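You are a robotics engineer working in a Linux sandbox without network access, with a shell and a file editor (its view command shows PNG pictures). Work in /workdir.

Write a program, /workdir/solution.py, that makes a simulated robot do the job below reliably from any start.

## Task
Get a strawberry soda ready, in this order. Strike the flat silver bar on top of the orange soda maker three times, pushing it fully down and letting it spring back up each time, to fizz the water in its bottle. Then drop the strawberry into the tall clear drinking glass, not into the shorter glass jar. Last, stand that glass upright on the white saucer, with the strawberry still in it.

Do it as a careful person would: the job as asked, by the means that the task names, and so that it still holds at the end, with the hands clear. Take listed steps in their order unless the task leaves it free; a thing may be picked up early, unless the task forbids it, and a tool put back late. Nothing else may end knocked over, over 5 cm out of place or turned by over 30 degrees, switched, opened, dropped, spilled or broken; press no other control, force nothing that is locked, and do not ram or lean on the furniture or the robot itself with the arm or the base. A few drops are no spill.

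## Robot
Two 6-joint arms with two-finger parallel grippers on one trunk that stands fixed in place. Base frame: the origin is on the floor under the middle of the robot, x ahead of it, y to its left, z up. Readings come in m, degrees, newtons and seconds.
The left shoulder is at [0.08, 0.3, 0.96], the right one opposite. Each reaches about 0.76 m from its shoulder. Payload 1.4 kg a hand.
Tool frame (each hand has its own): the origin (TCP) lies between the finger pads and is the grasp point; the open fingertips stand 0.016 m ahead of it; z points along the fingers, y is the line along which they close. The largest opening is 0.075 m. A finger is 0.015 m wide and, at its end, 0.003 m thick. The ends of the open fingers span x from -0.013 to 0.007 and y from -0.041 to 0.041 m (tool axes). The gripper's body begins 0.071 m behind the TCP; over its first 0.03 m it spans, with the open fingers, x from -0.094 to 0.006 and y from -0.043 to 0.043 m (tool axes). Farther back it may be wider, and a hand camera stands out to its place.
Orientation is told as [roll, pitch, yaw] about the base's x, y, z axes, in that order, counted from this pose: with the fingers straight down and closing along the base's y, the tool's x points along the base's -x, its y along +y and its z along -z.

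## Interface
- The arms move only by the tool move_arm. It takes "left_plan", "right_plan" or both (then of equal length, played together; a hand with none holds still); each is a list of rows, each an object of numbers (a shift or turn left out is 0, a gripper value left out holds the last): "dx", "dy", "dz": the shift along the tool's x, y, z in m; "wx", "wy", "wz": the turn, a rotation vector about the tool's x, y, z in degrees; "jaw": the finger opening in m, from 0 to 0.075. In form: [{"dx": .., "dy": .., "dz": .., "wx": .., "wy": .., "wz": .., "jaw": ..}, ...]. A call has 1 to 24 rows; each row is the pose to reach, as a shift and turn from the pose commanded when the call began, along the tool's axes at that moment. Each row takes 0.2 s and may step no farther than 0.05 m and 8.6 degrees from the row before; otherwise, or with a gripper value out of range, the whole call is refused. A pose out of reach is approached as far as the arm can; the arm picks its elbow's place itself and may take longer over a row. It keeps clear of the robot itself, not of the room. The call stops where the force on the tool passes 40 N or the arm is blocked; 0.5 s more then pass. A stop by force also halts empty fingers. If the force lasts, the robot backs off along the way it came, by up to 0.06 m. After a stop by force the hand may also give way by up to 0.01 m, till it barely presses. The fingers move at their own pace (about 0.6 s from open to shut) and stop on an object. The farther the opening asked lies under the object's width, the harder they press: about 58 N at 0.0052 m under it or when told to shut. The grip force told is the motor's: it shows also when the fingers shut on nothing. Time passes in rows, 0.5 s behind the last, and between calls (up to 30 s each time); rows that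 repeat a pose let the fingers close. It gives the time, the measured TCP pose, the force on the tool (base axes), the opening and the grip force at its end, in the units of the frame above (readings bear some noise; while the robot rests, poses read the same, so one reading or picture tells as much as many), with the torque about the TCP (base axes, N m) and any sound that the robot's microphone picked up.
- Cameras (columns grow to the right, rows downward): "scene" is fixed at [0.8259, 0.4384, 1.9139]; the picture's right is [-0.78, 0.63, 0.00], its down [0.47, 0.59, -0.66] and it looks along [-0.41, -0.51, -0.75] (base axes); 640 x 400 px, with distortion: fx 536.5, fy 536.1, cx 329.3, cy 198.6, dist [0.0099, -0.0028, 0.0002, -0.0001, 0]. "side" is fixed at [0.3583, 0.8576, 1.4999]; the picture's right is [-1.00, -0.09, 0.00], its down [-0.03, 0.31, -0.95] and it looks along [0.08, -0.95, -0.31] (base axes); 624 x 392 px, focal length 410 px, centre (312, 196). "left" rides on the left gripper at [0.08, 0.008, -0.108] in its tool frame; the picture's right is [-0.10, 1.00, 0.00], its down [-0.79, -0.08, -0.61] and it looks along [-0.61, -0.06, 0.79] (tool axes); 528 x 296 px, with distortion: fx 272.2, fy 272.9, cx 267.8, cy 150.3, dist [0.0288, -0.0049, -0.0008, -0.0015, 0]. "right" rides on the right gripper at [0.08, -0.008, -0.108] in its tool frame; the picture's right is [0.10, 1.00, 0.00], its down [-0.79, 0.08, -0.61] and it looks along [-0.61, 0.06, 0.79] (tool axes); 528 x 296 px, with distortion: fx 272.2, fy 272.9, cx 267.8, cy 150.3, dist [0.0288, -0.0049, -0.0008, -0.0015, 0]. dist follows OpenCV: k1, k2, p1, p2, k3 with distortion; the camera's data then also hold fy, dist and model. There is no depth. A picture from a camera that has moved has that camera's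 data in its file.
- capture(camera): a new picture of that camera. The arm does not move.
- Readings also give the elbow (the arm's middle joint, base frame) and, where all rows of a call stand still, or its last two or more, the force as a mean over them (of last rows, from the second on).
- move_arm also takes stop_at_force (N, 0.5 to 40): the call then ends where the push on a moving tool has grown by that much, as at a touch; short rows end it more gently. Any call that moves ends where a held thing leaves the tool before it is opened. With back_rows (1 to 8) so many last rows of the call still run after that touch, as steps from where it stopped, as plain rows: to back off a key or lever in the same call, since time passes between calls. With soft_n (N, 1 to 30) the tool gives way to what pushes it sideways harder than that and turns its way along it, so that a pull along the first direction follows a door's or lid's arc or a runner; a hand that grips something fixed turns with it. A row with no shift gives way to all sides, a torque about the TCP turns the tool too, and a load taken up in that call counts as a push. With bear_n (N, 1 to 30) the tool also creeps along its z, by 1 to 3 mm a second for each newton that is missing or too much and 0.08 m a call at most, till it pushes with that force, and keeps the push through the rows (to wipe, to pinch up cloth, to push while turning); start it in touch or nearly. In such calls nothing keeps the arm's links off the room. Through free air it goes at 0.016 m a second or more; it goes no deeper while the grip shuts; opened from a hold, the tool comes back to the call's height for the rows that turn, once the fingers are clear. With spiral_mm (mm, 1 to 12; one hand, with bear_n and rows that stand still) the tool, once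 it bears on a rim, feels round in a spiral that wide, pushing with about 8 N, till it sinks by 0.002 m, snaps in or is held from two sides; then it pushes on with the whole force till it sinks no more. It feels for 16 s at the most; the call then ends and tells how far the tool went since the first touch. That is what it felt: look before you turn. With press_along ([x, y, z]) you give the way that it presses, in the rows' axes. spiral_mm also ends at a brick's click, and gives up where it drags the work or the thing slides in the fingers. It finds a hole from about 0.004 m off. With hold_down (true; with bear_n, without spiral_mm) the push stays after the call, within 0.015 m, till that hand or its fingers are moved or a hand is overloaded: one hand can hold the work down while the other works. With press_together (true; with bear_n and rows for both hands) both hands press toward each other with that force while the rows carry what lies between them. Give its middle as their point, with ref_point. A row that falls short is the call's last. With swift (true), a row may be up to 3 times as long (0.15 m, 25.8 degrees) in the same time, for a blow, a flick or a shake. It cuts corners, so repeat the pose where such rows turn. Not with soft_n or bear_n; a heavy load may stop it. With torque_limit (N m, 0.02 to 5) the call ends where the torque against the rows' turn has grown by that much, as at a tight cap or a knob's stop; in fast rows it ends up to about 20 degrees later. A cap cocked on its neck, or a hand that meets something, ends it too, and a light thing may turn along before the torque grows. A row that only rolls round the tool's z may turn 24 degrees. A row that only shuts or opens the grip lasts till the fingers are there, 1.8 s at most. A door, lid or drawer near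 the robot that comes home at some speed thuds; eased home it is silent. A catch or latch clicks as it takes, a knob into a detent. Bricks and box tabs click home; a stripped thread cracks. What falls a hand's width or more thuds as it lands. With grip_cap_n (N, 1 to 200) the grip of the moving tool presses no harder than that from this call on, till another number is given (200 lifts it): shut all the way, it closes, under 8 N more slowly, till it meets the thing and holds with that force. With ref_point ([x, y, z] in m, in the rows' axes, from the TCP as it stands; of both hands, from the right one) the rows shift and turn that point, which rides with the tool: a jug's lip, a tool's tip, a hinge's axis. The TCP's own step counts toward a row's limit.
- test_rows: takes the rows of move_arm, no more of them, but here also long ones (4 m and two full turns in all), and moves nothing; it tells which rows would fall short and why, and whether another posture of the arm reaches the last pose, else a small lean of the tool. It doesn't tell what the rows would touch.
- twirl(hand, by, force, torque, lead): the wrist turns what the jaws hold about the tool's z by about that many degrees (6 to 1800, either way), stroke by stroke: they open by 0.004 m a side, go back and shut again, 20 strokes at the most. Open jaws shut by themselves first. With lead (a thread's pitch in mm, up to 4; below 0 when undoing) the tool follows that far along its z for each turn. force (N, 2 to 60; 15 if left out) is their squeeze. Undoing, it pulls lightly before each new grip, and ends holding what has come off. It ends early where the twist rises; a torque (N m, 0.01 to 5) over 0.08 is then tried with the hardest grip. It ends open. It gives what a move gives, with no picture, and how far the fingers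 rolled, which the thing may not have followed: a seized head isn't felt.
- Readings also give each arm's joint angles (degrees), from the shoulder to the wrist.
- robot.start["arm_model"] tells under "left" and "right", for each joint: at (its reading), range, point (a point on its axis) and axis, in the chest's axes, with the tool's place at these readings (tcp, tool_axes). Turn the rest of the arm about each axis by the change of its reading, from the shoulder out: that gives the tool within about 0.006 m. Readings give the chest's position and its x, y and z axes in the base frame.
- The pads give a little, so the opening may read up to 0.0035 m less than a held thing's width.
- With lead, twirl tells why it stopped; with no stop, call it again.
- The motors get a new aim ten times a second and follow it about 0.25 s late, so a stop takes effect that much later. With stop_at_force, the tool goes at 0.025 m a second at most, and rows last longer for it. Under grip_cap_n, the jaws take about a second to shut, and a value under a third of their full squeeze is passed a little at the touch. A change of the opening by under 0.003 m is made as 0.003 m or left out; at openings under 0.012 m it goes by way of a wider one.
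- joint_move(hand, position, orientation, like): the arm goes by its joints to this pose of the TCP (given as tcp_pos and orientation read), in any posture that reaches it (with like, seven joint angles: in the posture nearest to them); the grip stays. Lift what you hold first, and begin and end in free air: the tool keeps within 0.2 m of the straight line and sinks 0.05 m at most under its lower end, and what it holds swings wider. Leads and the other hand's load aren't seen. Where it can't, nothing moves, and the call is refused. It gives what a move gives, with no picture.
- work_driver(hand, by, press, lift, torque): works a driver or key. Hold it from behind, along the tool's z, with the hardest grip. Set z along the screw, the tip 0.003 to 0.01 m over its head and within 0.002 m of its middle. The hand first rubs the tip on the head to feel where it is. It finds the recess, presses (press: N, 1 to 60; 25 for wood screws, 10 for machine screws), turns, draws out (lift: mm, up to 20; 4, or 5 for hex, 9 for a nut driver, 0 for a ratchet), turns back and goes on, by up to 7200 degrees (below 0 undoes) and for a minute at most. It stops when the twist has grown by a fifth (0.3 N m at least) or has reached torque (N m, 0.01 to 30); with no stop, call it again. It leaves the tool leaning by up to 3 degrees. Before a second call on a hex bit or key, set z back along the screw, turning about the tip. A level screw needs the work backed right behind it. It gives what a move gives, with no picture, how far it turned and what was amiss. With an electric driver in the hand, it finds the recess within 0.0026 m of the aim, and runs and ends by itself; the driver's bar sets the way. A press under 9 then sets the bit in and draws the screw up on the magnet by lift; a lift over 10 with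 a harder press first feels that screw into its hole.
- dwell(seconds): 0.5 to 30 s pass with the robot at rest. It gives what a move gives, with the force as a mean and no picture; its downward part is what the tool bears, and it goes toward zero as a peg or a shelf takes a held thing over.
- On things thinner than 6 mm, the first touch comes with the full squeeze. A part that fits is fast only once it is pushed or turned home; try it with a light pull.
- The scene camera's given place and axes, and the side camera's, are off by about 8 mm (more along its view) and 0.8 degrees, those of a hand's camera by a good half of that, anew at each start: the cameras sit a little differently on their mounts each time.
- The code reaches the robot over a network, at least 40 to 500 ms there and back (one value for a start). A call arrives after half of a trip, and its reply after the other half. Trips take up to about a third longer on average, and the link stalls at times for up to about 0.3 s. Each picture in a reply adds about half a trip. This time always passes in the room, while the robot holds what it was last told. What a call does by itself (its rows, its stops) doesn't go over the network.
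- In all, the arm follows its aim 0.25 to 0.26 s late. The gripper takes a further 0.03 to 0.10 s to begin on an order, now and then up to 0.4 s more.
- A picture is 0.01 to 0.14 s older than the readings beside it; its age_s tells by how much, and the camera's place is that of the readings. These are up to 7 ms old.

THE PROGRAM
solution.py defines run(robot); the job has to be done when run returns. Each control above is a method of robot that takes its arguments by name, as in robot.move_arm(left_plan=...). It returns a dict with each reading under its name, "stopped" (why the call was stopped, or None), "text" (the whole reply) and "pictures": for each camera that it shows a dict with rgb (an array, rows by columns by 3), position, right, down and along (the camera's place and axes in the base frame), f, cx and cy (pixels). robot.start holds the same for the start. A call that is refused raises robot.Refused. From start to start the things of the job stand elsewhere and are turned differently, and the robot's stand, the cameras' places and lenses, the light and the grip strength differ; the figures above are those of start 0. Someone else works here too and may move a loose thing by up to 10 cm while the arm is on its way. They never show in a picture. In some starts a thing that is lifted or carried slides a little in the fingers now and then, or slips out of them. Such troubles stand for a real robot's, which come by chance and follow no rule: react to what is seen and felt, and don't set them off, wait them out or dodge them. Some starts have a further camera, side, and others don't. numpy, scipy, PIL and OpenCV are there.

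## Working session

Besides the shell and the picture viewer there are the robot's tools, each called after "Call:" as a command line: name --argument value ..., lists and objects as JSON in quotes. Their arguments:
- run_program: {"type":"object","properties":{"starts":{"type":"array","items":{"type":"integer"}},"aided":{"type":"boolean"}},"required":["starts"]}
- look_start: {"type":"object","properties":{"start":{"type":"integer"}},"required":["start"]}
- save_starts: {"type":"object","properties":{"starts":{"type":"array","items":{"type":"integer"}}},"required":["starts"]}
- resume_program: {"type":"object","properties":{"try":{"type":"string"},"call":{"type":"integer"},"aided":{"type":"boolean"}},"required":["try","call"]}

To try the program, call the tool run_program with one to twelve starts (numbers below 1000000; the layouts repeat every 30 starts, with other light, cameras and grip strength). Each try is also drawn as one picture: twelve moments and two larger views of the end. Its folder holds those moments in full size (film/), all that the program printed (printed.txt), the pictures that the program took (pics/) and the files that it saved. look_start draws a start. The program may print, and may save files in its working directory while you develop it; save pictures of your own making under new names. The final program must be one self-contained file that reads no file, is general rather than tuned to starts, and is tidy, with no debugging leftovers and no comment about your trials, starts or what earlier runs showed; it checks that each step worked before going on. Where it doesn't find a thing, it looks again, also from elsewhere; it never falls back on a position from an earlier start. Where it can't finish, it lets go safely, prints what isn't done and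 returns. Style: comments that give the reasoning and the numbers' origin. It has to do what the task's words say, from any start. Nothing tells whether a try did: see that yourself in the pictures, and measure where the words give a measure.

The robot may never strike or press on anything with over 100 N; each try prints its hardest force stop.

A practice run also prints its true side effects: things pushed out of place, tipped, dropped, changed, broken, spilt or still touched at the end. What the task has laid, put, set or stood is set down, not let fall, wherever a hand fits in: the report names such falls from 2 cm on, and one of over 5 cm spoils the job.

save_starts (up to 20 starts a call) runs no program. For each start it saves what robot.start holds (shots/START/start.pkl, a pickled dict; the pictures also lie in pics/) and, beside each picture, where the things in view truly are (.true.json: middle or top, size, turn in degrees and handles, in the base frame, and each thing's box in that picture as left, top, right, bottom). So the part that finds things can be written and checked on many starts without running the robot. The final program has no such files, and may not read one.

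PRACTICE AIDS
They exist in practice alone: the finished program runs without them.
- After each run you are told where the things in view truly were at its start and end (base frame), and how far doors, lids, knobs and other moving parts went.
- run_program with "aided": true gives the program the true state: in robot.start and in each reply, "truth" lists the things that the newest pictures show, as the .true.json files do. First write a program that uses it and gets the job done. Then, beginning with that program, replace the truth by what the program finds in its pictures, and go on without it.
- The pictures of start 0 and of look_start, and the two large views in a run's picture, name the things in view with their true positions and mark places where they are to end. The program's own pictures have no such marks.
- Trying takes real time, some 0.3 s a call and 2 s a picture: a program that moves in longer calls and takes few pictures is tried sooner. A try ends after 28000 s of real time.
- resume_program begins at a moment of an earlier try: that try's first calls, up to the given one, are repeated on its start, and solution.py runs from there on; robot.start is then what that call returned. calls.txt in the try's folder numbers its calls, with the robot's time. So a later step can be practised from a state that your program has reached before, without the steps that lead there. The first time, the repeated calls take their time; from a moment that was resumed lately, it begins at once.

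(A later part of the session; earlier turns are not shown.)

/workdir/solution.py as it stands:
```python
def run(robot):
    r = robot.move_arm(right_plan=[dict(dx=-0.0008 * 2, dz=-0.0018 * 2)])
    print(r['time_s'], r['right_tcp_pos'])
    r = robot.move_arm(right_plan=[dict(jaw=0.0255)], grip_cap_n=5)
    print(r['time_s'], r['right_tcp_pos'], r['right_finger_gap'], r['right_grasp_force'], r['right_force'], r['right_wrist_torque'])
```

```bash
cd /workdir/dev && ls && cat build.sh && wc -l p*.py && cat p0_head.py && cat p3_arm.py
```

```text
build.sh
common.py
devtail.py
e1.py
e2.py
e3.py
e4.py
e5.py
ed.py
ev.pkl
ev.py
evs.py
explib.py
f1.py
f2.py
force.py
force2.py
force3.py
force4.py
log.py
m0.png
m1.png
m2.png
m3.png
m4.png
mk2.py
mkreplay.py
mkset.py
mods.py
o.png
o1.png
o2.png
old
p0_head.py
p1_vis.py
p2_find.py
p3_arm.py
p4_job.py
replay72.py
rig12.py
rig13.py
rig14.py
rig15.py
rig16.py
rig17.py
rig18.py
rig19.py
rig20.py
rig21.py
rig22.py
rig23.py
rig24.py
rigtail.py
sets
sets.py
show.py
showlog.py
summ.py
t1.py
t10.py
t11.py
t12.py
t13.py
t14.py
t15.py
t16.py
t17.py
t18.py
t19.py
t2.py
t20.py
t21.py
t22.pkl
t22.py
t23.py
t24.py
t25.py
t26.py
t27.py
t28.py
t29.py
t3.py
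t30.py
t31.py
t32.py
t33.py
t34.py
t35.py
t4.py
t40.py
t41.py
t42.py
t43.py
t44.py
t45.py
t46.py
t47.py
t48.py
t5.py
t50.py
t51.py
t52.py
t53.py
t54.py
t55.py
t56.py
t57.py
t58.py
t59.py
t6.py
t60.py
t61.py
t62.py
t63.py
t64.py
t65.py
t66.py
t67.py
t68.py
t69.py
t7.py
t70.py
t71.py
t72.py
t73.py
t8.py
t80.py
t81.py
t9.py
t90.pkl
t90.py
t91.py
t92.py
t93.py
t94.py
t95.py
tl.py
v0.py
v1.py
v2.py
v3.py
x1.py
x_head.py
x_tail.py
z.png
#!/bin/bash
# dev: with harness;  final: without
cd /workdir/dev
if [ "$1" = final ]; then cat p[0-9]_*.py | grep -v '#DEV' > ../solution.py; else cat p[0-9]_*.py devtail.py > ../solution.py; fi
python3 -c "import ast;ast.parse(open('/workdir/solution.py').read())" && wc -l ../solution.py
   48 p0_head.py
  110 p1_vis.py
  282 p2_find.py
  264 p3_arm.py
  645 p4_job.py
 1349 total
"""Fizz the water, drop the strawberry into the glass, stand the glass on the saucer.

The fixed cameras only tell roughly where to look. The arms are soft and their readings are off
by up to a centimetre, so every touch is aimed from the camera on the hand that makes it.
Lengths are in m, in the base frame unless said otherwise.
"""
import contextlib
import itertools
from dataclasses import dataclass

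import cv2
import numpy as np
from scipy.spatial.transform import Rotation

UP = np.array([0.0, 0.0, 1.0])

# Sizes of the kitchen and its things, as measured.
COUNTER = 0.89
GLASS_HEIGHT, GLASS_RADIUS, GLASS_FLOOR = 0.11, 0.036, 0.008
JAR_HEIGHT = 0.085
SAUCER_HEIGHT, SAUCER_RADIUS, SAUCER_FLOOR = 0.023, 0.07, 0.005
BERRY_RADIUS = 0.0135

# Where each arm's upright first axis meets the height of its shoulder.
BASES = {"left": np.array([0.06, 0.3, 0.96]), "right": np.array([0.06, -0.3, 0.96])}


def unit(vectors):
    return vectors / (np.linalg.norm(vectors, axis=-1, keepdims=True) + 1e-12)


def flat(vector):
    return vector * [1.0, 1.0, 0.0]


def apart(a, b):
    """Distance as seen from above."""
    return np.linalg.norm(flat(a - b), axis=-1)


def spread_over(start, end, count):
    """A column of evenly spread values that keeps half a step off both ends."""
    return start + (end - start) * ((np.arange(count) + 0.5) / count)[:, None]


def in_working_area(places):
    """Ahead of the robot's stand, and no farther than a slanted hand reaches at the counter."""
    return (places[..., 0] > 0.25) & (np.minimum(*(apart(places, base) for base in BASES.values())) < 0.69)


# ---------------------------------------------------------------------------------------------
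# The arms. A hand's pose is (place of the TCP, tool axes as columns).
# ---------------------------------------------------------------------------------------------

FINGERS_DOWN = np.diag([-1.0, 1.0, -1.0])
CAMERA_AT = np.array([0.08, 0.0, -0.108])  # tool frame
TRAVEL_HEIGHT = 1.055                      # of the TCP: the fingertips pass 0.04 over the glass
WIDE_OPEN = 0.075

# From the robot's arm_model: first axis to shoulder, upper arm, forearm (set off from the elbow's
# zero by BEND), the link between the wrist's pitch and yaw, and that yaw axis in the tool frame.
SHOULDER, UPPER_ARM, FOREARM, BEND, WRIST_LINK = 0.02, 0.264, 0.2522, np.radians(13.76), 0.074
WRIST_AT = np.array([-0.0438, 0.0, -0.1664])
# Joint ranges, less room for the corrections that come on top of a plan. The elbow's least angle
# keeps the arm from being stretched straight.
JOINTS_LOW = np.radians([-100, -70, 35, -83, -75, -108])
JOINTS_HIGH = np.radians([100, 105, 163, 83, 75, 108])

# One finger as the hand's camera sees it: (x, y beyond its inner face, z) in the tool frame.
FINGER_INNER = np.array([(-0.004, 0.0004, 0.016), (-0.013, -0.0012, 0.0), (-0.024, -0.0004, -0.0125),
                         (-0.035, 0.0012, -0.025), (-0.06, 0.0016, -0.04)])
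FINGER_OUTER = np.array([(0.004, 0.0046, 0.015), (0.0045, 0.0066, 0.0), (0.005, 0.0122, -0.02),
                         (0.006, 0.0198, -0.04)])
FINGER_TIP = np.array([(0.003, 0.0, 0.016), (0.003, 0.003, 0.016)])
FINGER_ROOT = np.array([(x, y, -0.06) for x in (0.007, -0.08) for y in (0.0, 0.026)])


def toward(heading):
    return np.array([np.cos(np.radians(heading)), np.sin(np.radians(heading)), 0.0])


def attitude(heading, tilt):
    """Tool axes with a level grip, the fingers raised by `tilt` degrees from down toward `heading`."""
    return Rotation.from_euler("ZY", [heading, -tilt], degrees=True).as_matrix() @ FINGERS_DOWN


def heading_and_tilt(axes):
    heading = np.degrees(np.arctan2(-axes[0, 1], axes[1, 1]))
    return heading, np.degrees(np.arctan2(axes[:, 2] @ toward(heading), -axes[2, 2]))


def turn_between(axes, other):
    """The rotation vector from one set of axes to another, in the former."""
    return Rotation.from_matrix(axes.T @ other).as_rotvec()


def straight(start, end, pace):
    """Poses on a straight line, at most `pace` apart and turning 190 degrees for each m of it."""
    turn = turn_between(start[1], end[1])
    count = int(np.ceil(max(np.linalg.norm(end[0] - start[0]), 0.3 * np.linalg.norm(turn), 1e-6) / pace))
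    return [(start[0] + part * (end[0] - start[0]), start[1] @ Rotation.from_rotvec(part * turn).as_matrix())
            for part in np.arange(1, count + 1) / count]


def along(corners, count):
    """Evenly spaced points of a broken line."""
    way = np.r_[0, np.cumsum(np.linalg.norm(np.diff(corners, axis=0), axis=1))]
    return np.stack([np.interp(np.linspace(0, way[-1], count), way, column) for column in corners.T], 1)


def on_fingers(points, gap):
    """Points of the one finger, placed on each of the two."""
    return [(points + [0, gap / 2, 0]) * [1, hand, 1] for hand in (1, -1)]


def hand_points(gap):
    """Points all over the hand, in the tool frame: fingers, body and wrist, camera on its stalk."""
    finger = np.vstack([along(FINGER_INNER, 9), along(FINGER_OUTER, 7), FINGER_ROOT])
    body = list(itertools.product(np.linspace(-0.094, 0.006, 6), np.linspace(-0.05, 0.05, 5), (-0.071, -0.1, -0.14)))
    stalk = along(np.array([(0.0, 0.0, -0.12), CAMERA_AT]), 5)
    return np.vstack([*on_fingers(finger, gap), body, stalk, block(CAMERA_AT - 0.02, CAMERA_AT + 0.02, 0.01)])


class Setback(Exception):
    """This attempt has failed; the step starts again from a fresh look."""


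class Arm:
    """One arm. Its joints are soft, so it keeps apart what it was told (aim) and where it is."""

    def __init__(self, robot, side):
        self.robot, self.side, self.base = robot, side, BASES[side]
        self.outward = 1 if side == "left" else -1
        self.mount_error = np.zeros(3)  # where the camera sits, less where it is said to; tool frame
        self.load = None                # the name of what it holds
        self.read(robot.start)
        self.aim = self.place, self.axes

    def read(self, reply):
        self.place = np.array(reply[self.side + "_tcp_pos"], float)
        self.axes = Rotation.from_euler("xyz", reply[self.side + "_orientation"], degrees=True).as_matrix() @ FINGERS_DOWN
        self.gap, self.squeeze = reply[self.side + "_finger_gap"], reply[self.side + "_grasp_force"]

    # Geometry

    def heading_to(self, place):
        return np.degrees(np.arctan2(place[1] - self.base[1], place[0] - self.base[0]))

    def joints(self, place, axes):
        """Joint angles for a pose, elbow up. Beyond reach, those of the stretched arm."""
        wrist, fingers = place + axes @ WRIST_AT - self.base, axes[:, 2]
        out = unit(flat(wrist))
        across = np.cross(UP, out)
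        pitch = np.arctan2(fingers @ out, fingers[2]) % (2 * np.pi)
        link = np.sin(pitch) * out + np.cos(pitch) * UP
        ahead, above = wrist @ out - WRIST_LINK * np.sin(pitch) - SHOULDER, wrist[2] - WRIST_LINK * np.cos(pitch)
        elbow = np.arccos(np.clip((ahead ** 2 + above ** 2 - UPPER_ARM ** 2 - FOREARM ** 2)
                                  / (2 * UPPER_ARM * FOREARM), -1, 1))
        shoulder = np.arctan2(ahead, above) - np.arctan2(FOREARM * np.sin(elbow), UPPER_ARM + FOREARM * np.cos(elbow))
        yaw = np.arcsin(np.clip(fingers @ across, -1, 1))
        unrolled = across * np.cos(yaw) - link * np.sin(yaw)
        roll = np.arctan2(np.cross(unrolled, axes[:, 1]) @ fingers, unrolled @ axes[:, 1])
        return np.array([np.arctan2(out[1], out[0]), shoulder, elbow + BEND, pitch - shoulder - elbow - BEND, yaw, roll])

    def pose_at(self, joints):
        swing, shoulder, elbow, wrist, yaw, roll = joints
        out = toward(np.degrees(swing))
        upper, fore, link = (np.sin(angle) * out + np.cos(angle) * UP
                             for angle in (shoulder, shoulder + elbow - BEND, shoulder + elbow + wrist))
        fingers = link * np.cos(yaw) + np.cross(UP, out) * np.sin(yaw)
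        unrolled = np.cross(UP, out) * np.cos(yaw) - link * np.sin(yaw)
        closing = unrolled * np.cos(roll) + np.cross(fingers, unrolled) * np.sin(roll)
        axes = np.stack([np.cross(closing, fingers), closing, fingers], 1)
        return self.base + SHOULDER * out + UPPER_ARM * upper + FOREARM * fore + WRIST_LINK * link - axes @ WRIST_AT, axes

    def reaches(self, place, axes):
        joints = self.joints(place, axes)
        return bool(np.all((JOINTS_LOW < joints) & (joints < JOINTS_HIGH)))

    def steepest(self, place, heading, least_tilt):
        """The pose here with the least tilt that is in reach (raised fingers reach farther), or None."""
        poses = ((place, attitude(heading, tilt)) for tilt in np.arange(least_tilt, 121, 5))
        return next((pose for pose in poses if self.reaches(*pose)), None)

    def over(self, place, axes):
        """The pose at travelling height straight above this one, or None."""
        heading, tilt = heading_and_tilt(axes)
        return (self.steepest(flat(place) + TRAVEL_HEIGHT * UP, heading, tilt)
                or self.steepest(flat(place) + TRAVEL_HEIGHT * UP, self.heading_to(place), 20))

    def drawn_in(self, heading):
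        """A pose from which the arm can swing round clear of all that stands on the counter."""
        return self.base + 0.25 * toward(heading) + 0.15 * UP, attitude(heading, 25)

    # Moving

    def follow(self, poses, jaw=None, **options):
        """Aim at the poses in turn, and give the last reply. Only a blow may end in a stop."""
        for first in range(0, len(poses), 24):
            batch, (origin, axes) = poses[first:first + 24], self.aim
            rows = [dict(zip(("dx", "dy", "dz", "wx", "wy", "wz"),
                             map(float, [*axes.T @ (place - origin), *np.degrees(turn_between(axes, turned))])),
                         **({} if jaw is None else {"jaw": float(jaw)})) for place, turned in batch]
            reply = self.robot.move_arm(**{self.side + "_plan": rows}, **options)
            self.read(reply)
            # After a stop, or a row that fell short, the robot aims at where the hand has got to.
            cut_short = reply["stopped"] or "out of reach" in reply["text"]
            self.aim = (self.place, self.axes) if cut_short else batch[-1]
            # Fingers that have lost their load shut further or go slack (they then read 0.3 N at most).
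            if self.load and (self.gap < self.held_gap - 0.01 or self.squeeze < 0.5):
                lost, self.load = self.load, None
                raise Setback(f"the {lost} slipped out of the fingers")
            if reply["stopped"] and not options.get("swift"):
                raise Setback(reply["stopped"])
        return reply

    def hang_free(self):
        """In free air a hand rests within 0.008 and 0.025 rad of its aim; any more is our error since a stop."""
        turn = Rotation.from_rotvec(np.clip(turn_between(self.axes, self.aim[1]), -0.025, 0.025))
        self.aim = self.place + np.clip(self.aim[0] - self.place, -0.008, 0.008), self.axes @ turn.as_matrix()

    def line(self, place, axes, pace=0.03, **options):
        return self.follow(straight(self.aim, (place, axes), pace), **options)

    def swing(self, place, axes, pace=0.04, **options):
        """Go by even turns of the joints: unlike a straight line, that never leaves the arm's reach."""
        start, end = self.joints(*self.aim), self.joints(place, axes)
        for count in itertools.count(1):
            poses = [self.aim] + [self.pose_at(joints) for joints in np.linspace(start, end, count + 1)[1:]]
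            if all(len(straight(a, b, pace)) == 1 for a, b in zip(poses, poses[1:])):
                return self.follow(poses[1:], **options)

    def glide(self, place, axes, **options):
        """Go straight, which keeps the height and stays over the counter, if all the way is in reach."""
        in_reach = all(self.reaches(*pose) for pose in straight(self.aim, (place, axes), 0.03))
        return (self.line if in_reach else self.swing)(place, axes, **options)

    def shift(self, place, axes=None, pace=0.02, **options):
        """Move the aim by what the hand lacks to this pose, which makes up for its sag."""
        turned = self.aim[1] if axes is None else axes @ self.axes.T @ self.aim[1]
        return self.line(self.aim[0] + place - self.place, turned, pace, **options)

    def settle(self, place, axes=None, within=0.002):
        """Shift till the hand is there. Friction swallows small moves, but a turn back may go twice too far."""
        lack = np.zeros(3)
        for _ in range(6):
            before, lack = lack, place - self.place
            if np.linalg.norm(lack) > within:
                self.shift(self.place + (lack / 2 if lack @ before < 0 else lack), axes)

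    def grip(self, name, force, least, most):
        """Shut the fingers on a thing whose width is between `least` and `most`."""
        self.follow([self.aim], 0.0, grip_cap_n=force)
        note(name, 'gap', self.gap)  #DEV
        if not least < self.gap < most:
            raise Setback(f"the fingers missed the {name}")
        self.load, self.held_gap = name, self.gap

    def pinch(self, name, force, least, most):
        """Take a soft thing lightly, whose width is between `least` and `most`.

        The fingers move by 0.003 or not at all, whatever the cap on their force. When they rest on a
        thing with 0.001 yet to go, such a step crushes it. So they are aimed less than that under the
        width that it may still have, each closing starts from afar, and a hold gets no new order.
        """
        afar = self.gap
        for attempt in range(20):
            with contextlib.suppress(Setback):  # a grip this light may be reported as lost while it holds
                self.follow([self.aim], most - 0.0008, grip_cap_n=force)
            note(name, 'gap', most - 0.0008, self.gap, self.squeeze)  #DEV
            if self.squeeze > 2:
                self.load, self.held_gap = name, self.gap
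                return
            most = min(most, self.gap + 0.0003 * self.squeeze)  # thing and pads give 0.0003 for each N
            self.release(afar - 0.001 * (attempt % 3))          # the next steps then end elsewhere
            if most < least:
                break
        raise Setback(f"the fingers missed the {name}")

    def release(self, jaw):
        self.load = None
        self.follow([self.aim], jaw)

    # Seeing

    def snapshot(self):
        return self.robot.capture(camera=self.side)["pictures"][self.side], self.place, self.axes, self.gap

    def view(self, picture, place, axes, gap):
        picture = {**picture, "position": picture["position"] + axes @ self.mount_error}
        view = View(picture, doubt=0.055)  # the hand is turned 2 to 6 degrees off its reading
        for finger in on_fingers(np.vstack([FINGER_INNER, FINGER_OUTER, FINGER_ROOT]), gap):
            view.hide(place + finger @ axes.T)
        return view

    def look(self):
        return self.view(*self.snapshot())

    def calibrate(self, snapshots):
        """Find where the camera sits on the hand, from the edges of the dark fingers."""
        views = [(View(picture), *rest) for picture, *rest in snapshots]
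        edges = ((along(FINGER_INNER, 16), (0, 1, 0)), (along(FINGER_OUTER, 20), (0, -1, 0)),
                 (along(FINGER_TIP, 3), (0, 0, -1)))

        def score(errors, width):
            steps = [view.step("light", view.edge(place + (points - errors[:, None]) @ axes.T,
                                                  axes @ (np.array(inward) * [1, hand, 1])), width)
                     for view, place, axes, gap in views for curve, inward in edges
                     for hand, points in zip((1, -1), on_fingers(curve, gap))]
            return np.tanh(-np.nan_to_num(np.hstack(steps)) / 0.8).mean(1)

        self.mount_error = refine(score, [np.zeros(3)], [0.006] * 3, [8, 4, 2, 1.5])[0]
```

```bash
cd /workdir/dev && sed -n 1,330p p4_job.py
```

```text
# ---------------------------------------------------------------------------------------------
# The job
# ---------------------------------------------------------------------------------------------

class Unfinished(Exception):
    """The job can't be taken further."""


MAKER, BERRY, GLASS, SAUCER = "soda maker", "strawberry", "glass", "saucer"
FINDERS = {MAKER: find_makers, BERRY: find_berries, GLASS: find_glasses, SAUCER: find_saucers}
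ENOUGH = {MAKER: 0.55, BERRY: 0.5, GLASS: 0.37, SAUCER: 0.4}  # the least scores that count as seen
SIZES = {GLASS: (GLASS_RADIUS, GLASS_HEIGHT), SAUCER: (SAUCER_RADIUS, SAUCER_HEIGHT)}
COUNTER_MIDDLE = np.array([0.5, 0.0, COUNTER])
NUDGED = 0.14  # how far from its last place a thing is sought: someone's 0.1 m, and our own error

BERRY_JAW = 0.049                           # leaves 0.011 a side
BERRY_PAD = np.array([-0.001, 0.0, 0.008])  # the spot of the pads that takes the berry; tool frame
BERRY_WAIST = 0.013                         # its height then, which leaves the tips 0.004 off the counter
GLASS_WAIST = 0.062  # over the glass's centre of weight, and the gripper's body clears the rim by 0.012
CARRY_LIFT = SAUCER_HEIGHT + 0.015  # clears the saucer, yet a glass that slides right down is still held


@dataclass
class Hold:
    """How the glass sits in the hand."""
    foot: np.ndarray     # its foot, in the tool frame
    tilt: float          # the hand's tilt that keeps it upright
    berry: float = None  # how high over the foot the top of the berry in it was first seen
    slid: float = 0.0
    setbacks: int = 0

    def pose(self, place, heading):
        """The hand's pose that has the glass upright with its foot at this place."""
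        axes = attitude(heading, self.tilt)
        return place - axes @ self.foot, axes

    def watch(self, arm):
        """Follow the glass as it slides. That hardly shows on the glass, but well on the berry in it."""
        view, foot = arm.look(), arm.place + arm.axes @ self.foot
        ray = over_berry(view)
        level = view.eye[2] + apart(view.eye, foot) * ray[2] / np.linalg.norm(flat(ray)) - foot[2]
        if self.berry is None:
            self.berry = level
        self.foot = self.foot + (level - self.berry) * UP @ arm.axes
        note('watch', level - self.berry, self.foot, arm.gap, view=view, found=[])  #DEV
        self.slid += self.berry - level
        # Held near its rim, the glass hangs askew by up to 12 degrees; so it is put down and gripped anew.
        if self.slid > 0.01:
            self.slid = 0.0
            raise Setback("the glass has slid in the fingers")


class Job:
    def __init__(self, robot):
        self.robot = robot
        self.arms = [Arm(robot, side) for side in BASES]
        self.working = None  # the arm that is out; the other is parked
        self.places = {}     # where each thing was last seen
        self.sought = set(FINDERS)  # the things that are yet to be found, or found again
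        self.leads = {}      # where the last survey puts those
        self.surveys = 0
        self.swerve = 0      # degrees by which the hand heads off the straight way to a thing
        self.strikes = 0
        self.misses = []     # the headings from which the berry, as it lies now, has been missed
        self.handled = False  # whether the fingers have been at the berry
        self.berry_in = False
        self.at_glass = False  # whether the working hand's fingers are at or round the glass
        self.hold = None

    # Getting about

    def rise(self, arm):
        for _ in range(2):
            if arm.place[2] < TRAVEL_HEIGHT - 0.025:
                arm.line(*(arm.over(arm.place, arm.axes) or arm.drawn_in(arm.heading_to(arm.place))))
            arm.hang_free()

    def park(self):
        arm = self.working
        self.rise(arm)
        arm.swing(*arm.drawn_in(arm.heading_to(arm.place)))
        arm.swing(*arm.drawn_in(35 * arm.outward))
        self.working = None

    def travel(self, arm, place, axes, jaw=WIDE_OPEN):
        """Take a hand to a pose at travelling height or above."""
        if self.working not in (None, arm):
            self.park()
        self.working = arm
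        self.rise(arm)
        here, there = arm.heading_to(arm.place), arm.heading_to(place)
        if max(arm.place[2], place[2]) > TRAVEL_HEIGHT + 0.1:  # to or from the bar
            arm.swing(*arm.drawn_in(here))
            arm.swing(*arm.drawn_in(there))
        arm.glide(place, axes, jaw=None if arm.load else jaw)

    def nearest(self, place):
        return min(self.arms, key=lambda arm: apart(arm.base, place))

    def clearance(self, arm, poses, gap, foot, *others):
        """The least room between the hand at these poses and the appliances, its own arm or these things.

        The counter is taken to be level with the foot that the poses aim at, as that errs with them.
        """
        maker = self.places[MAKER]
        # Upright cylinders, as (place, radius, height over the counter): the soda maker's plate, bottle
        # and column, its neighbours in the row of appliances, and the arm's own post.
        around = [(maker + [-0.05, 0, 0], 0.095, 0.02), (maker + [-0.05, 0, 0], 0.055, 0.365),
                  (maker + [0.06, 0, 0], 0.06, 0.365), (maker + [0, 0.35, 0], 0.15, 0.365),
                  (maker + [0, -0.35, 0], 0.15, 0.365), (arm.base, 0.05, 0.35)]
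        around += [(self.places[name], *SIZES[name]) for name in others]
        points = np.vstack([place + hand_points(gap) @ axes.T for place, axes in poses])
        return min(np.maximum(apart(points, place) - radius, points[:, 2] - foot[2] - height).min()
                   for place, radius, height in around)

    def free_spots(self, *others):
        """Places clear of these things and as far out as glass and saucer, from the middle outward."""
        ahead = (self.places[GLASS][0] + self.places[SAUCER][0]) / 2
        spots = (np.array([ahead, aside, COUNTER]) for aside in sorted(np.arange(-0.3, 0.31, 0.02), key=abs))
        return [spot for spot in spots if all(apart(spot, self.places[name]) > 0.13 for name in others)]

    # Looking

    def survey(self):
        """Sweep the counter with each hand's camera, and list where the things may be."""
        views = []
        for arm in self.arms:
            snapshots = []
            for heading in ((10, -20, -45), (25, -5, -33))[self.surveys % 2]:
                self.travel(arm, *arm.drawn_in(heading * arm.outward))
                snapshots.append(arm.snapshot())
            # Each pose of the arms hides another part of the counter from the fixed cameras.
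            views += [View(self.robot.capture(camera=camera)["pictures"][camera])
                      for camera in ("scene", "side") if camera in self.robot.start["pictures"]]
            if not self.surveys:
                arm.calibrate(snapshots)
            views += [arm.view(*snapshot) for snapshot in snapshots]
        self.surveys += 1
        for view in views: note('survey', view=view, found=[])  #DEV
        for name in self.sought:
            seen = [sighting for view in views for sighting in FINDERS[name](view, COUNTER_MIDDLE, 0.6)
                    if sighting.score > ENOUGH[name] and self.may_be(name, view, sighting)]
            self.leads[name] = self.agree(seen, ENOUGH[name])
        note('leads', self.leads)  #DEV

    def in_front(self, name, place):
        """Loose things stand before the row of appliances, whose jugs and bottles look much like the glass."""
        return name == MAKER or MAKER in self.sought or place[0] < self.places[MAKER][0] - 0.12

    def may_be(self, name, view, sighting):
        """Rule out look-alikes. A glass that is seen again where it just was needn't be told from the jar."""
        return self.in_front(name, sighting.place) and not (name == GLASS and name in self.sought
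                                                            and is_jar(view, sighting))

    @staticmethod
    def agree(sightings, enough):
        """Places that the sightings point to, those with the most support first."""
        places = np.array([sighting.place for sighting in sightings]).reshape(-1, 3)
        weights = np.array([max(sighting.score - enough, 0) ** 2 for sighting in sightings])
        close = apart(places[:, None], places[None]) < 0.06
        leads = []
        while weights.any() and len(leads) < 3:
            members = close[np.argmax(close @ weights)]
            leads.append(flat(np.average(places, 0, weights * members)) + COUNTER * UP)
            weights[members] = 0
        return leads

    def vantage(self, arm, name, place):
        """A pose whose camera has the thing whole in view, between and just under the fingertips."""
        heading = arm.heading_to(place) + self.swerve
        if name == MAKER:
            return arm.steepest(place + BAR_END - 0.24 * toward(heading) - 0.04 * UP, heading, 50) or arm.drawn_in(heading)
        middle, off_fingers = (GLASS_HEIGHT / 2, 24 if arm.load else 28) if name == GLASS else (0.015, 23)
        for tilt in range(15, 56, 5):
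            axes = attitude(heading, tilt)
            camera = axes @ CAMERA_AT
            back = (TRAVEL_HEIGHT + camera[2] - COUNTER - middle) * np.tan(np.radians(tilt + off_fingers))
            pose = flat(place - camera) - back * toward(heading) + TRAVEL_HEIGHT * UP, axes
            if arm.reaches(*pose):
                return pose
        return arm.drawn_in(heading)

    def spot(self, view, name, near, reach=NUDGED):
        """The thing in this picture, or None. Its place is kept."""
        found = [sighting for sighting in FINDERS[name](view, near, reach) if self.may_be(name, view, sighting)]
        note(name, [(s.place.round(3).tolist(), round(s.score, 2), round(s.share, 2)) for s in found[:2]], view=view, found=found)  #DEV
        found = rescue(view, name, near, reach, found)  #DEV
        if not found or found[0].score < ENOUGH[name] * max(found[0].share, 0.45):
            # What lies behind a clear or white thing may hide it, so the next look is from elsewhere.
            self.swerve = {0: 20, 20: -20, -20: 0}[self.swerve]
            return None
        self.places[name] = found[0].place
        self.sought.discard(name)
        return found[0]

    def expect(self, view, name, near, within):
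        """The thing, which has to be where the move that is under way was planned for."""
        seen = self.spot(view, name, near)
        if not seen or apart(seen.place, near) > within:
            raise Setback(f"the {name} isn't where it was")
        return seen

    def guesses(self, name):
        """Where to look for a thing: at its last place, then where one survey after another points."""
        last = self.places.get(name)
        if last is not None:
            yield last
            yield last - 0.08 * unit(flat(last - self.nearest(last).base))  # it may lie under the hand
        for _ in range(2):
            self.sought.add(name)
            if name not in self.leads:
                self.survey()
            for lead in self.leads.pop(name):
                self.sought.add(name)
                if self.in_front(name, lead):
                    yield lead

    def inspect(self, name, arm=None):
        """Go and see the thing from close by. Gives its sighting and the view."""
        for guess in self.guesses(name):
            for _ in range(3):
                looker = arm or self.nearest(guess)
                self.travel(looker, *self.vantage(looker, name, guess))
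                view = looker.look()
                seen = self.spot(view, name, guess)
                if not seen:
                    break
                if apart(seen.place, guess) < 0.035:
                    return seen, view
                guess = seen.place
        raise Unfinished(f"the {name} is nowhere to be seen")

    def get_ready(self):
        for arm in self.arms:
            # The hands may hang in front of the counter's edge, so first straight up.
            arm.line(flat(arm.place) - [0.005, 0, 0] + max(arm.place[2], 1.01) * UP, attitude(0, 5))
            self.working = arm
            self.park()
        for name in (MAKER, SAUCER, BERRY, GLASS):
            self.inspect(name)
        return True

    # Fizzing

    def fizz(self):
        maker, _ = self.inspect(MAKER)
        arm, heading = self.working, self.working.heading_to(maker.point(BAR_END))
        # A second look from just before the bar, where the hand's wrong tilt hardly matters.
        before = arm.steepest(maker.point(BAR_END) - 0.1 * toward(heading) - 0.015 * UP, heading, 65)
        if before is None:
            raise Unfinished("the bar is out of reach")
        arm.swing(*before, jaw=0.05)
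        bar = self.expect(arm.look(), MAKER, maker.place, 0.06).point(BAR_END)
        # The fingers point a little up, so that their flat undersides meet the bar at its very end.
        # They start 0.048 over it, for which the sagging arm is aimed 0.01 higher, and they
        # overlap it by 0.034, or by less if the arm is too short.
        for beyond in (0.008, 0.002, -0.004):
            raised = arm.steepest(bar + beyond * toward(heading) + 0.058 * UP, heading, 100)
            if raised and heading_and_tilt(raised[1])[1] < 118:
                break
        if raised is None:
            raise Unfinished("the bar is out of reach")
        note('beyond', beyond)  #DEV
        # Nearly shut, so that the bar can't pass between them.
        arm.swing(bar - 0.07 * toward(heading) + 0.033 * UP, attitude(heading, 90), jaw=0.02)
        try:
            while self.strikes < 3:
                self.strike(arm, raised[0] - 0.01 * UP, raised[1])
        finally:
            arm.line(arm.place - 0.08 * toward(heading), attitude(heading, 90))
        return True

    def strike(self, arm, place, axes):
        """One blow, from this pose down to the bar's stop and up again."""
        heading, tilt = heading_and_tilt(axes)
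        arm.hang_free()
        # Coming in from before the bar makes sure that it has been free to spring right up.
        arm.line(place - 0.05 * toward(heading), axes)
        arm.shift(place, pace=0.03)
        arm.settle(place, within=0.008)
        note('up', arm.place - place, 'lever', lever())  #DEV
        # The bar clicks halfway, and stops 0.02 down, where it needs some 5 N. The soft arm gives that
        # only when held back by up to 0.07, while it yields backward and its wrist by 12 degrees.
        # So it is aimed 0.08 past the stop, and it is no mishap if it then calls itself blocked.
        # Three rows make 0.22 m/s; with two, the hand meets the stop with over 40 N.
        down = arm.aim[0] - 0.13 * UP + 0.012 * toward(heading), attitude(heading, tilt - 12)
        replies = [arm.follow(straight(arm.aim, down, 0.055), swift=True)]
        note('strike', tilt, arm.place - place, 'lever', lever())  #DEV
        if arm.place[2] < place[2] - 0.095:
            raise Setback("the fingers went past the bar")
        if not replies[0]["stopped"] and arm.place[2] < down[0][2] + 0.078:
            replies.append(arm.follow([(flat(down[0]) + (arm.place[2] - 0.088) * UP, down[1])], swift=True))
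            note('deeper', arm.place - place, 'lever', lever())  #DEV
        clicked = any("click" in reply["text"] for reply in replies)
        self.strikes += clicked
        arm.line(place + 0.01 * UP, axes, pace=0.045)
        if not clicked:
            raise Setback("the bar didn't click")

    # The strawberry

    def plan_berry_grip(self, arms, berry):
        """The best (arm, gripping pose, pose just before it) that keeps the hand off the other things."""
        others = [GLASS, SAUCER] if apart(berry, self.places[SAUCER]) > SAUCER_RADIUS else [GLASS]
        best, least = None, np.inf
        # Tilted by over 45 degrees, the hand's camera would be down on the counter.
        for arm, swerve, tilt in itertools.product(arms, range(-105, 106, 15), range(0, 46, 5)):
            heading = arm.heading_to(berry) + swerve
            axes = attitude(heading, tilt)
            grip = berry + BERRY_WAIST * UP - axes @ BERRY_PAD, axes
            before = grip[0] - 0.04 * axes[:, 2], axes
            cost = (abs(swerve) / 90 + abs(tilt - 20) / 30 + 5 * max(apart(arm.base, self.places[GLASS]) - 0.5, 0)
                    + sum(1.5 * max(np.cos(np.radians(2 * (heading - miss))), 0) for miss in self.misses))
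            if cost > least or not (arm.reaches(*grip) and arm.reaches(*before) and arm.over(*before)):
                continue
            way = [grip, *straight(grip, before, 0.02), *straight(before, arm.over(*before), 0.03)]
            room = self.clearance(arm, way, BERRY_JAW, berry, *others)
            cost += 100 * max(0.025 - room, 0)
            if room > 0.002 and cost < least:
                best, least = (arm, grip, before), cost
        return best

    @staticmethod
    def straddle(arm, goal, sag):
        """Lower the open fingers round the berry, and end with their tips just clear of the counter."""
        # Straight down for the last bit, as tips that meet the counter while going forward wedge.
        arm.settle(goal + 0.012 * UP, within=0.003)
        # In free air the aim sinks up to 0.007 more than the hand does; beyond that, the tips have touched.
```

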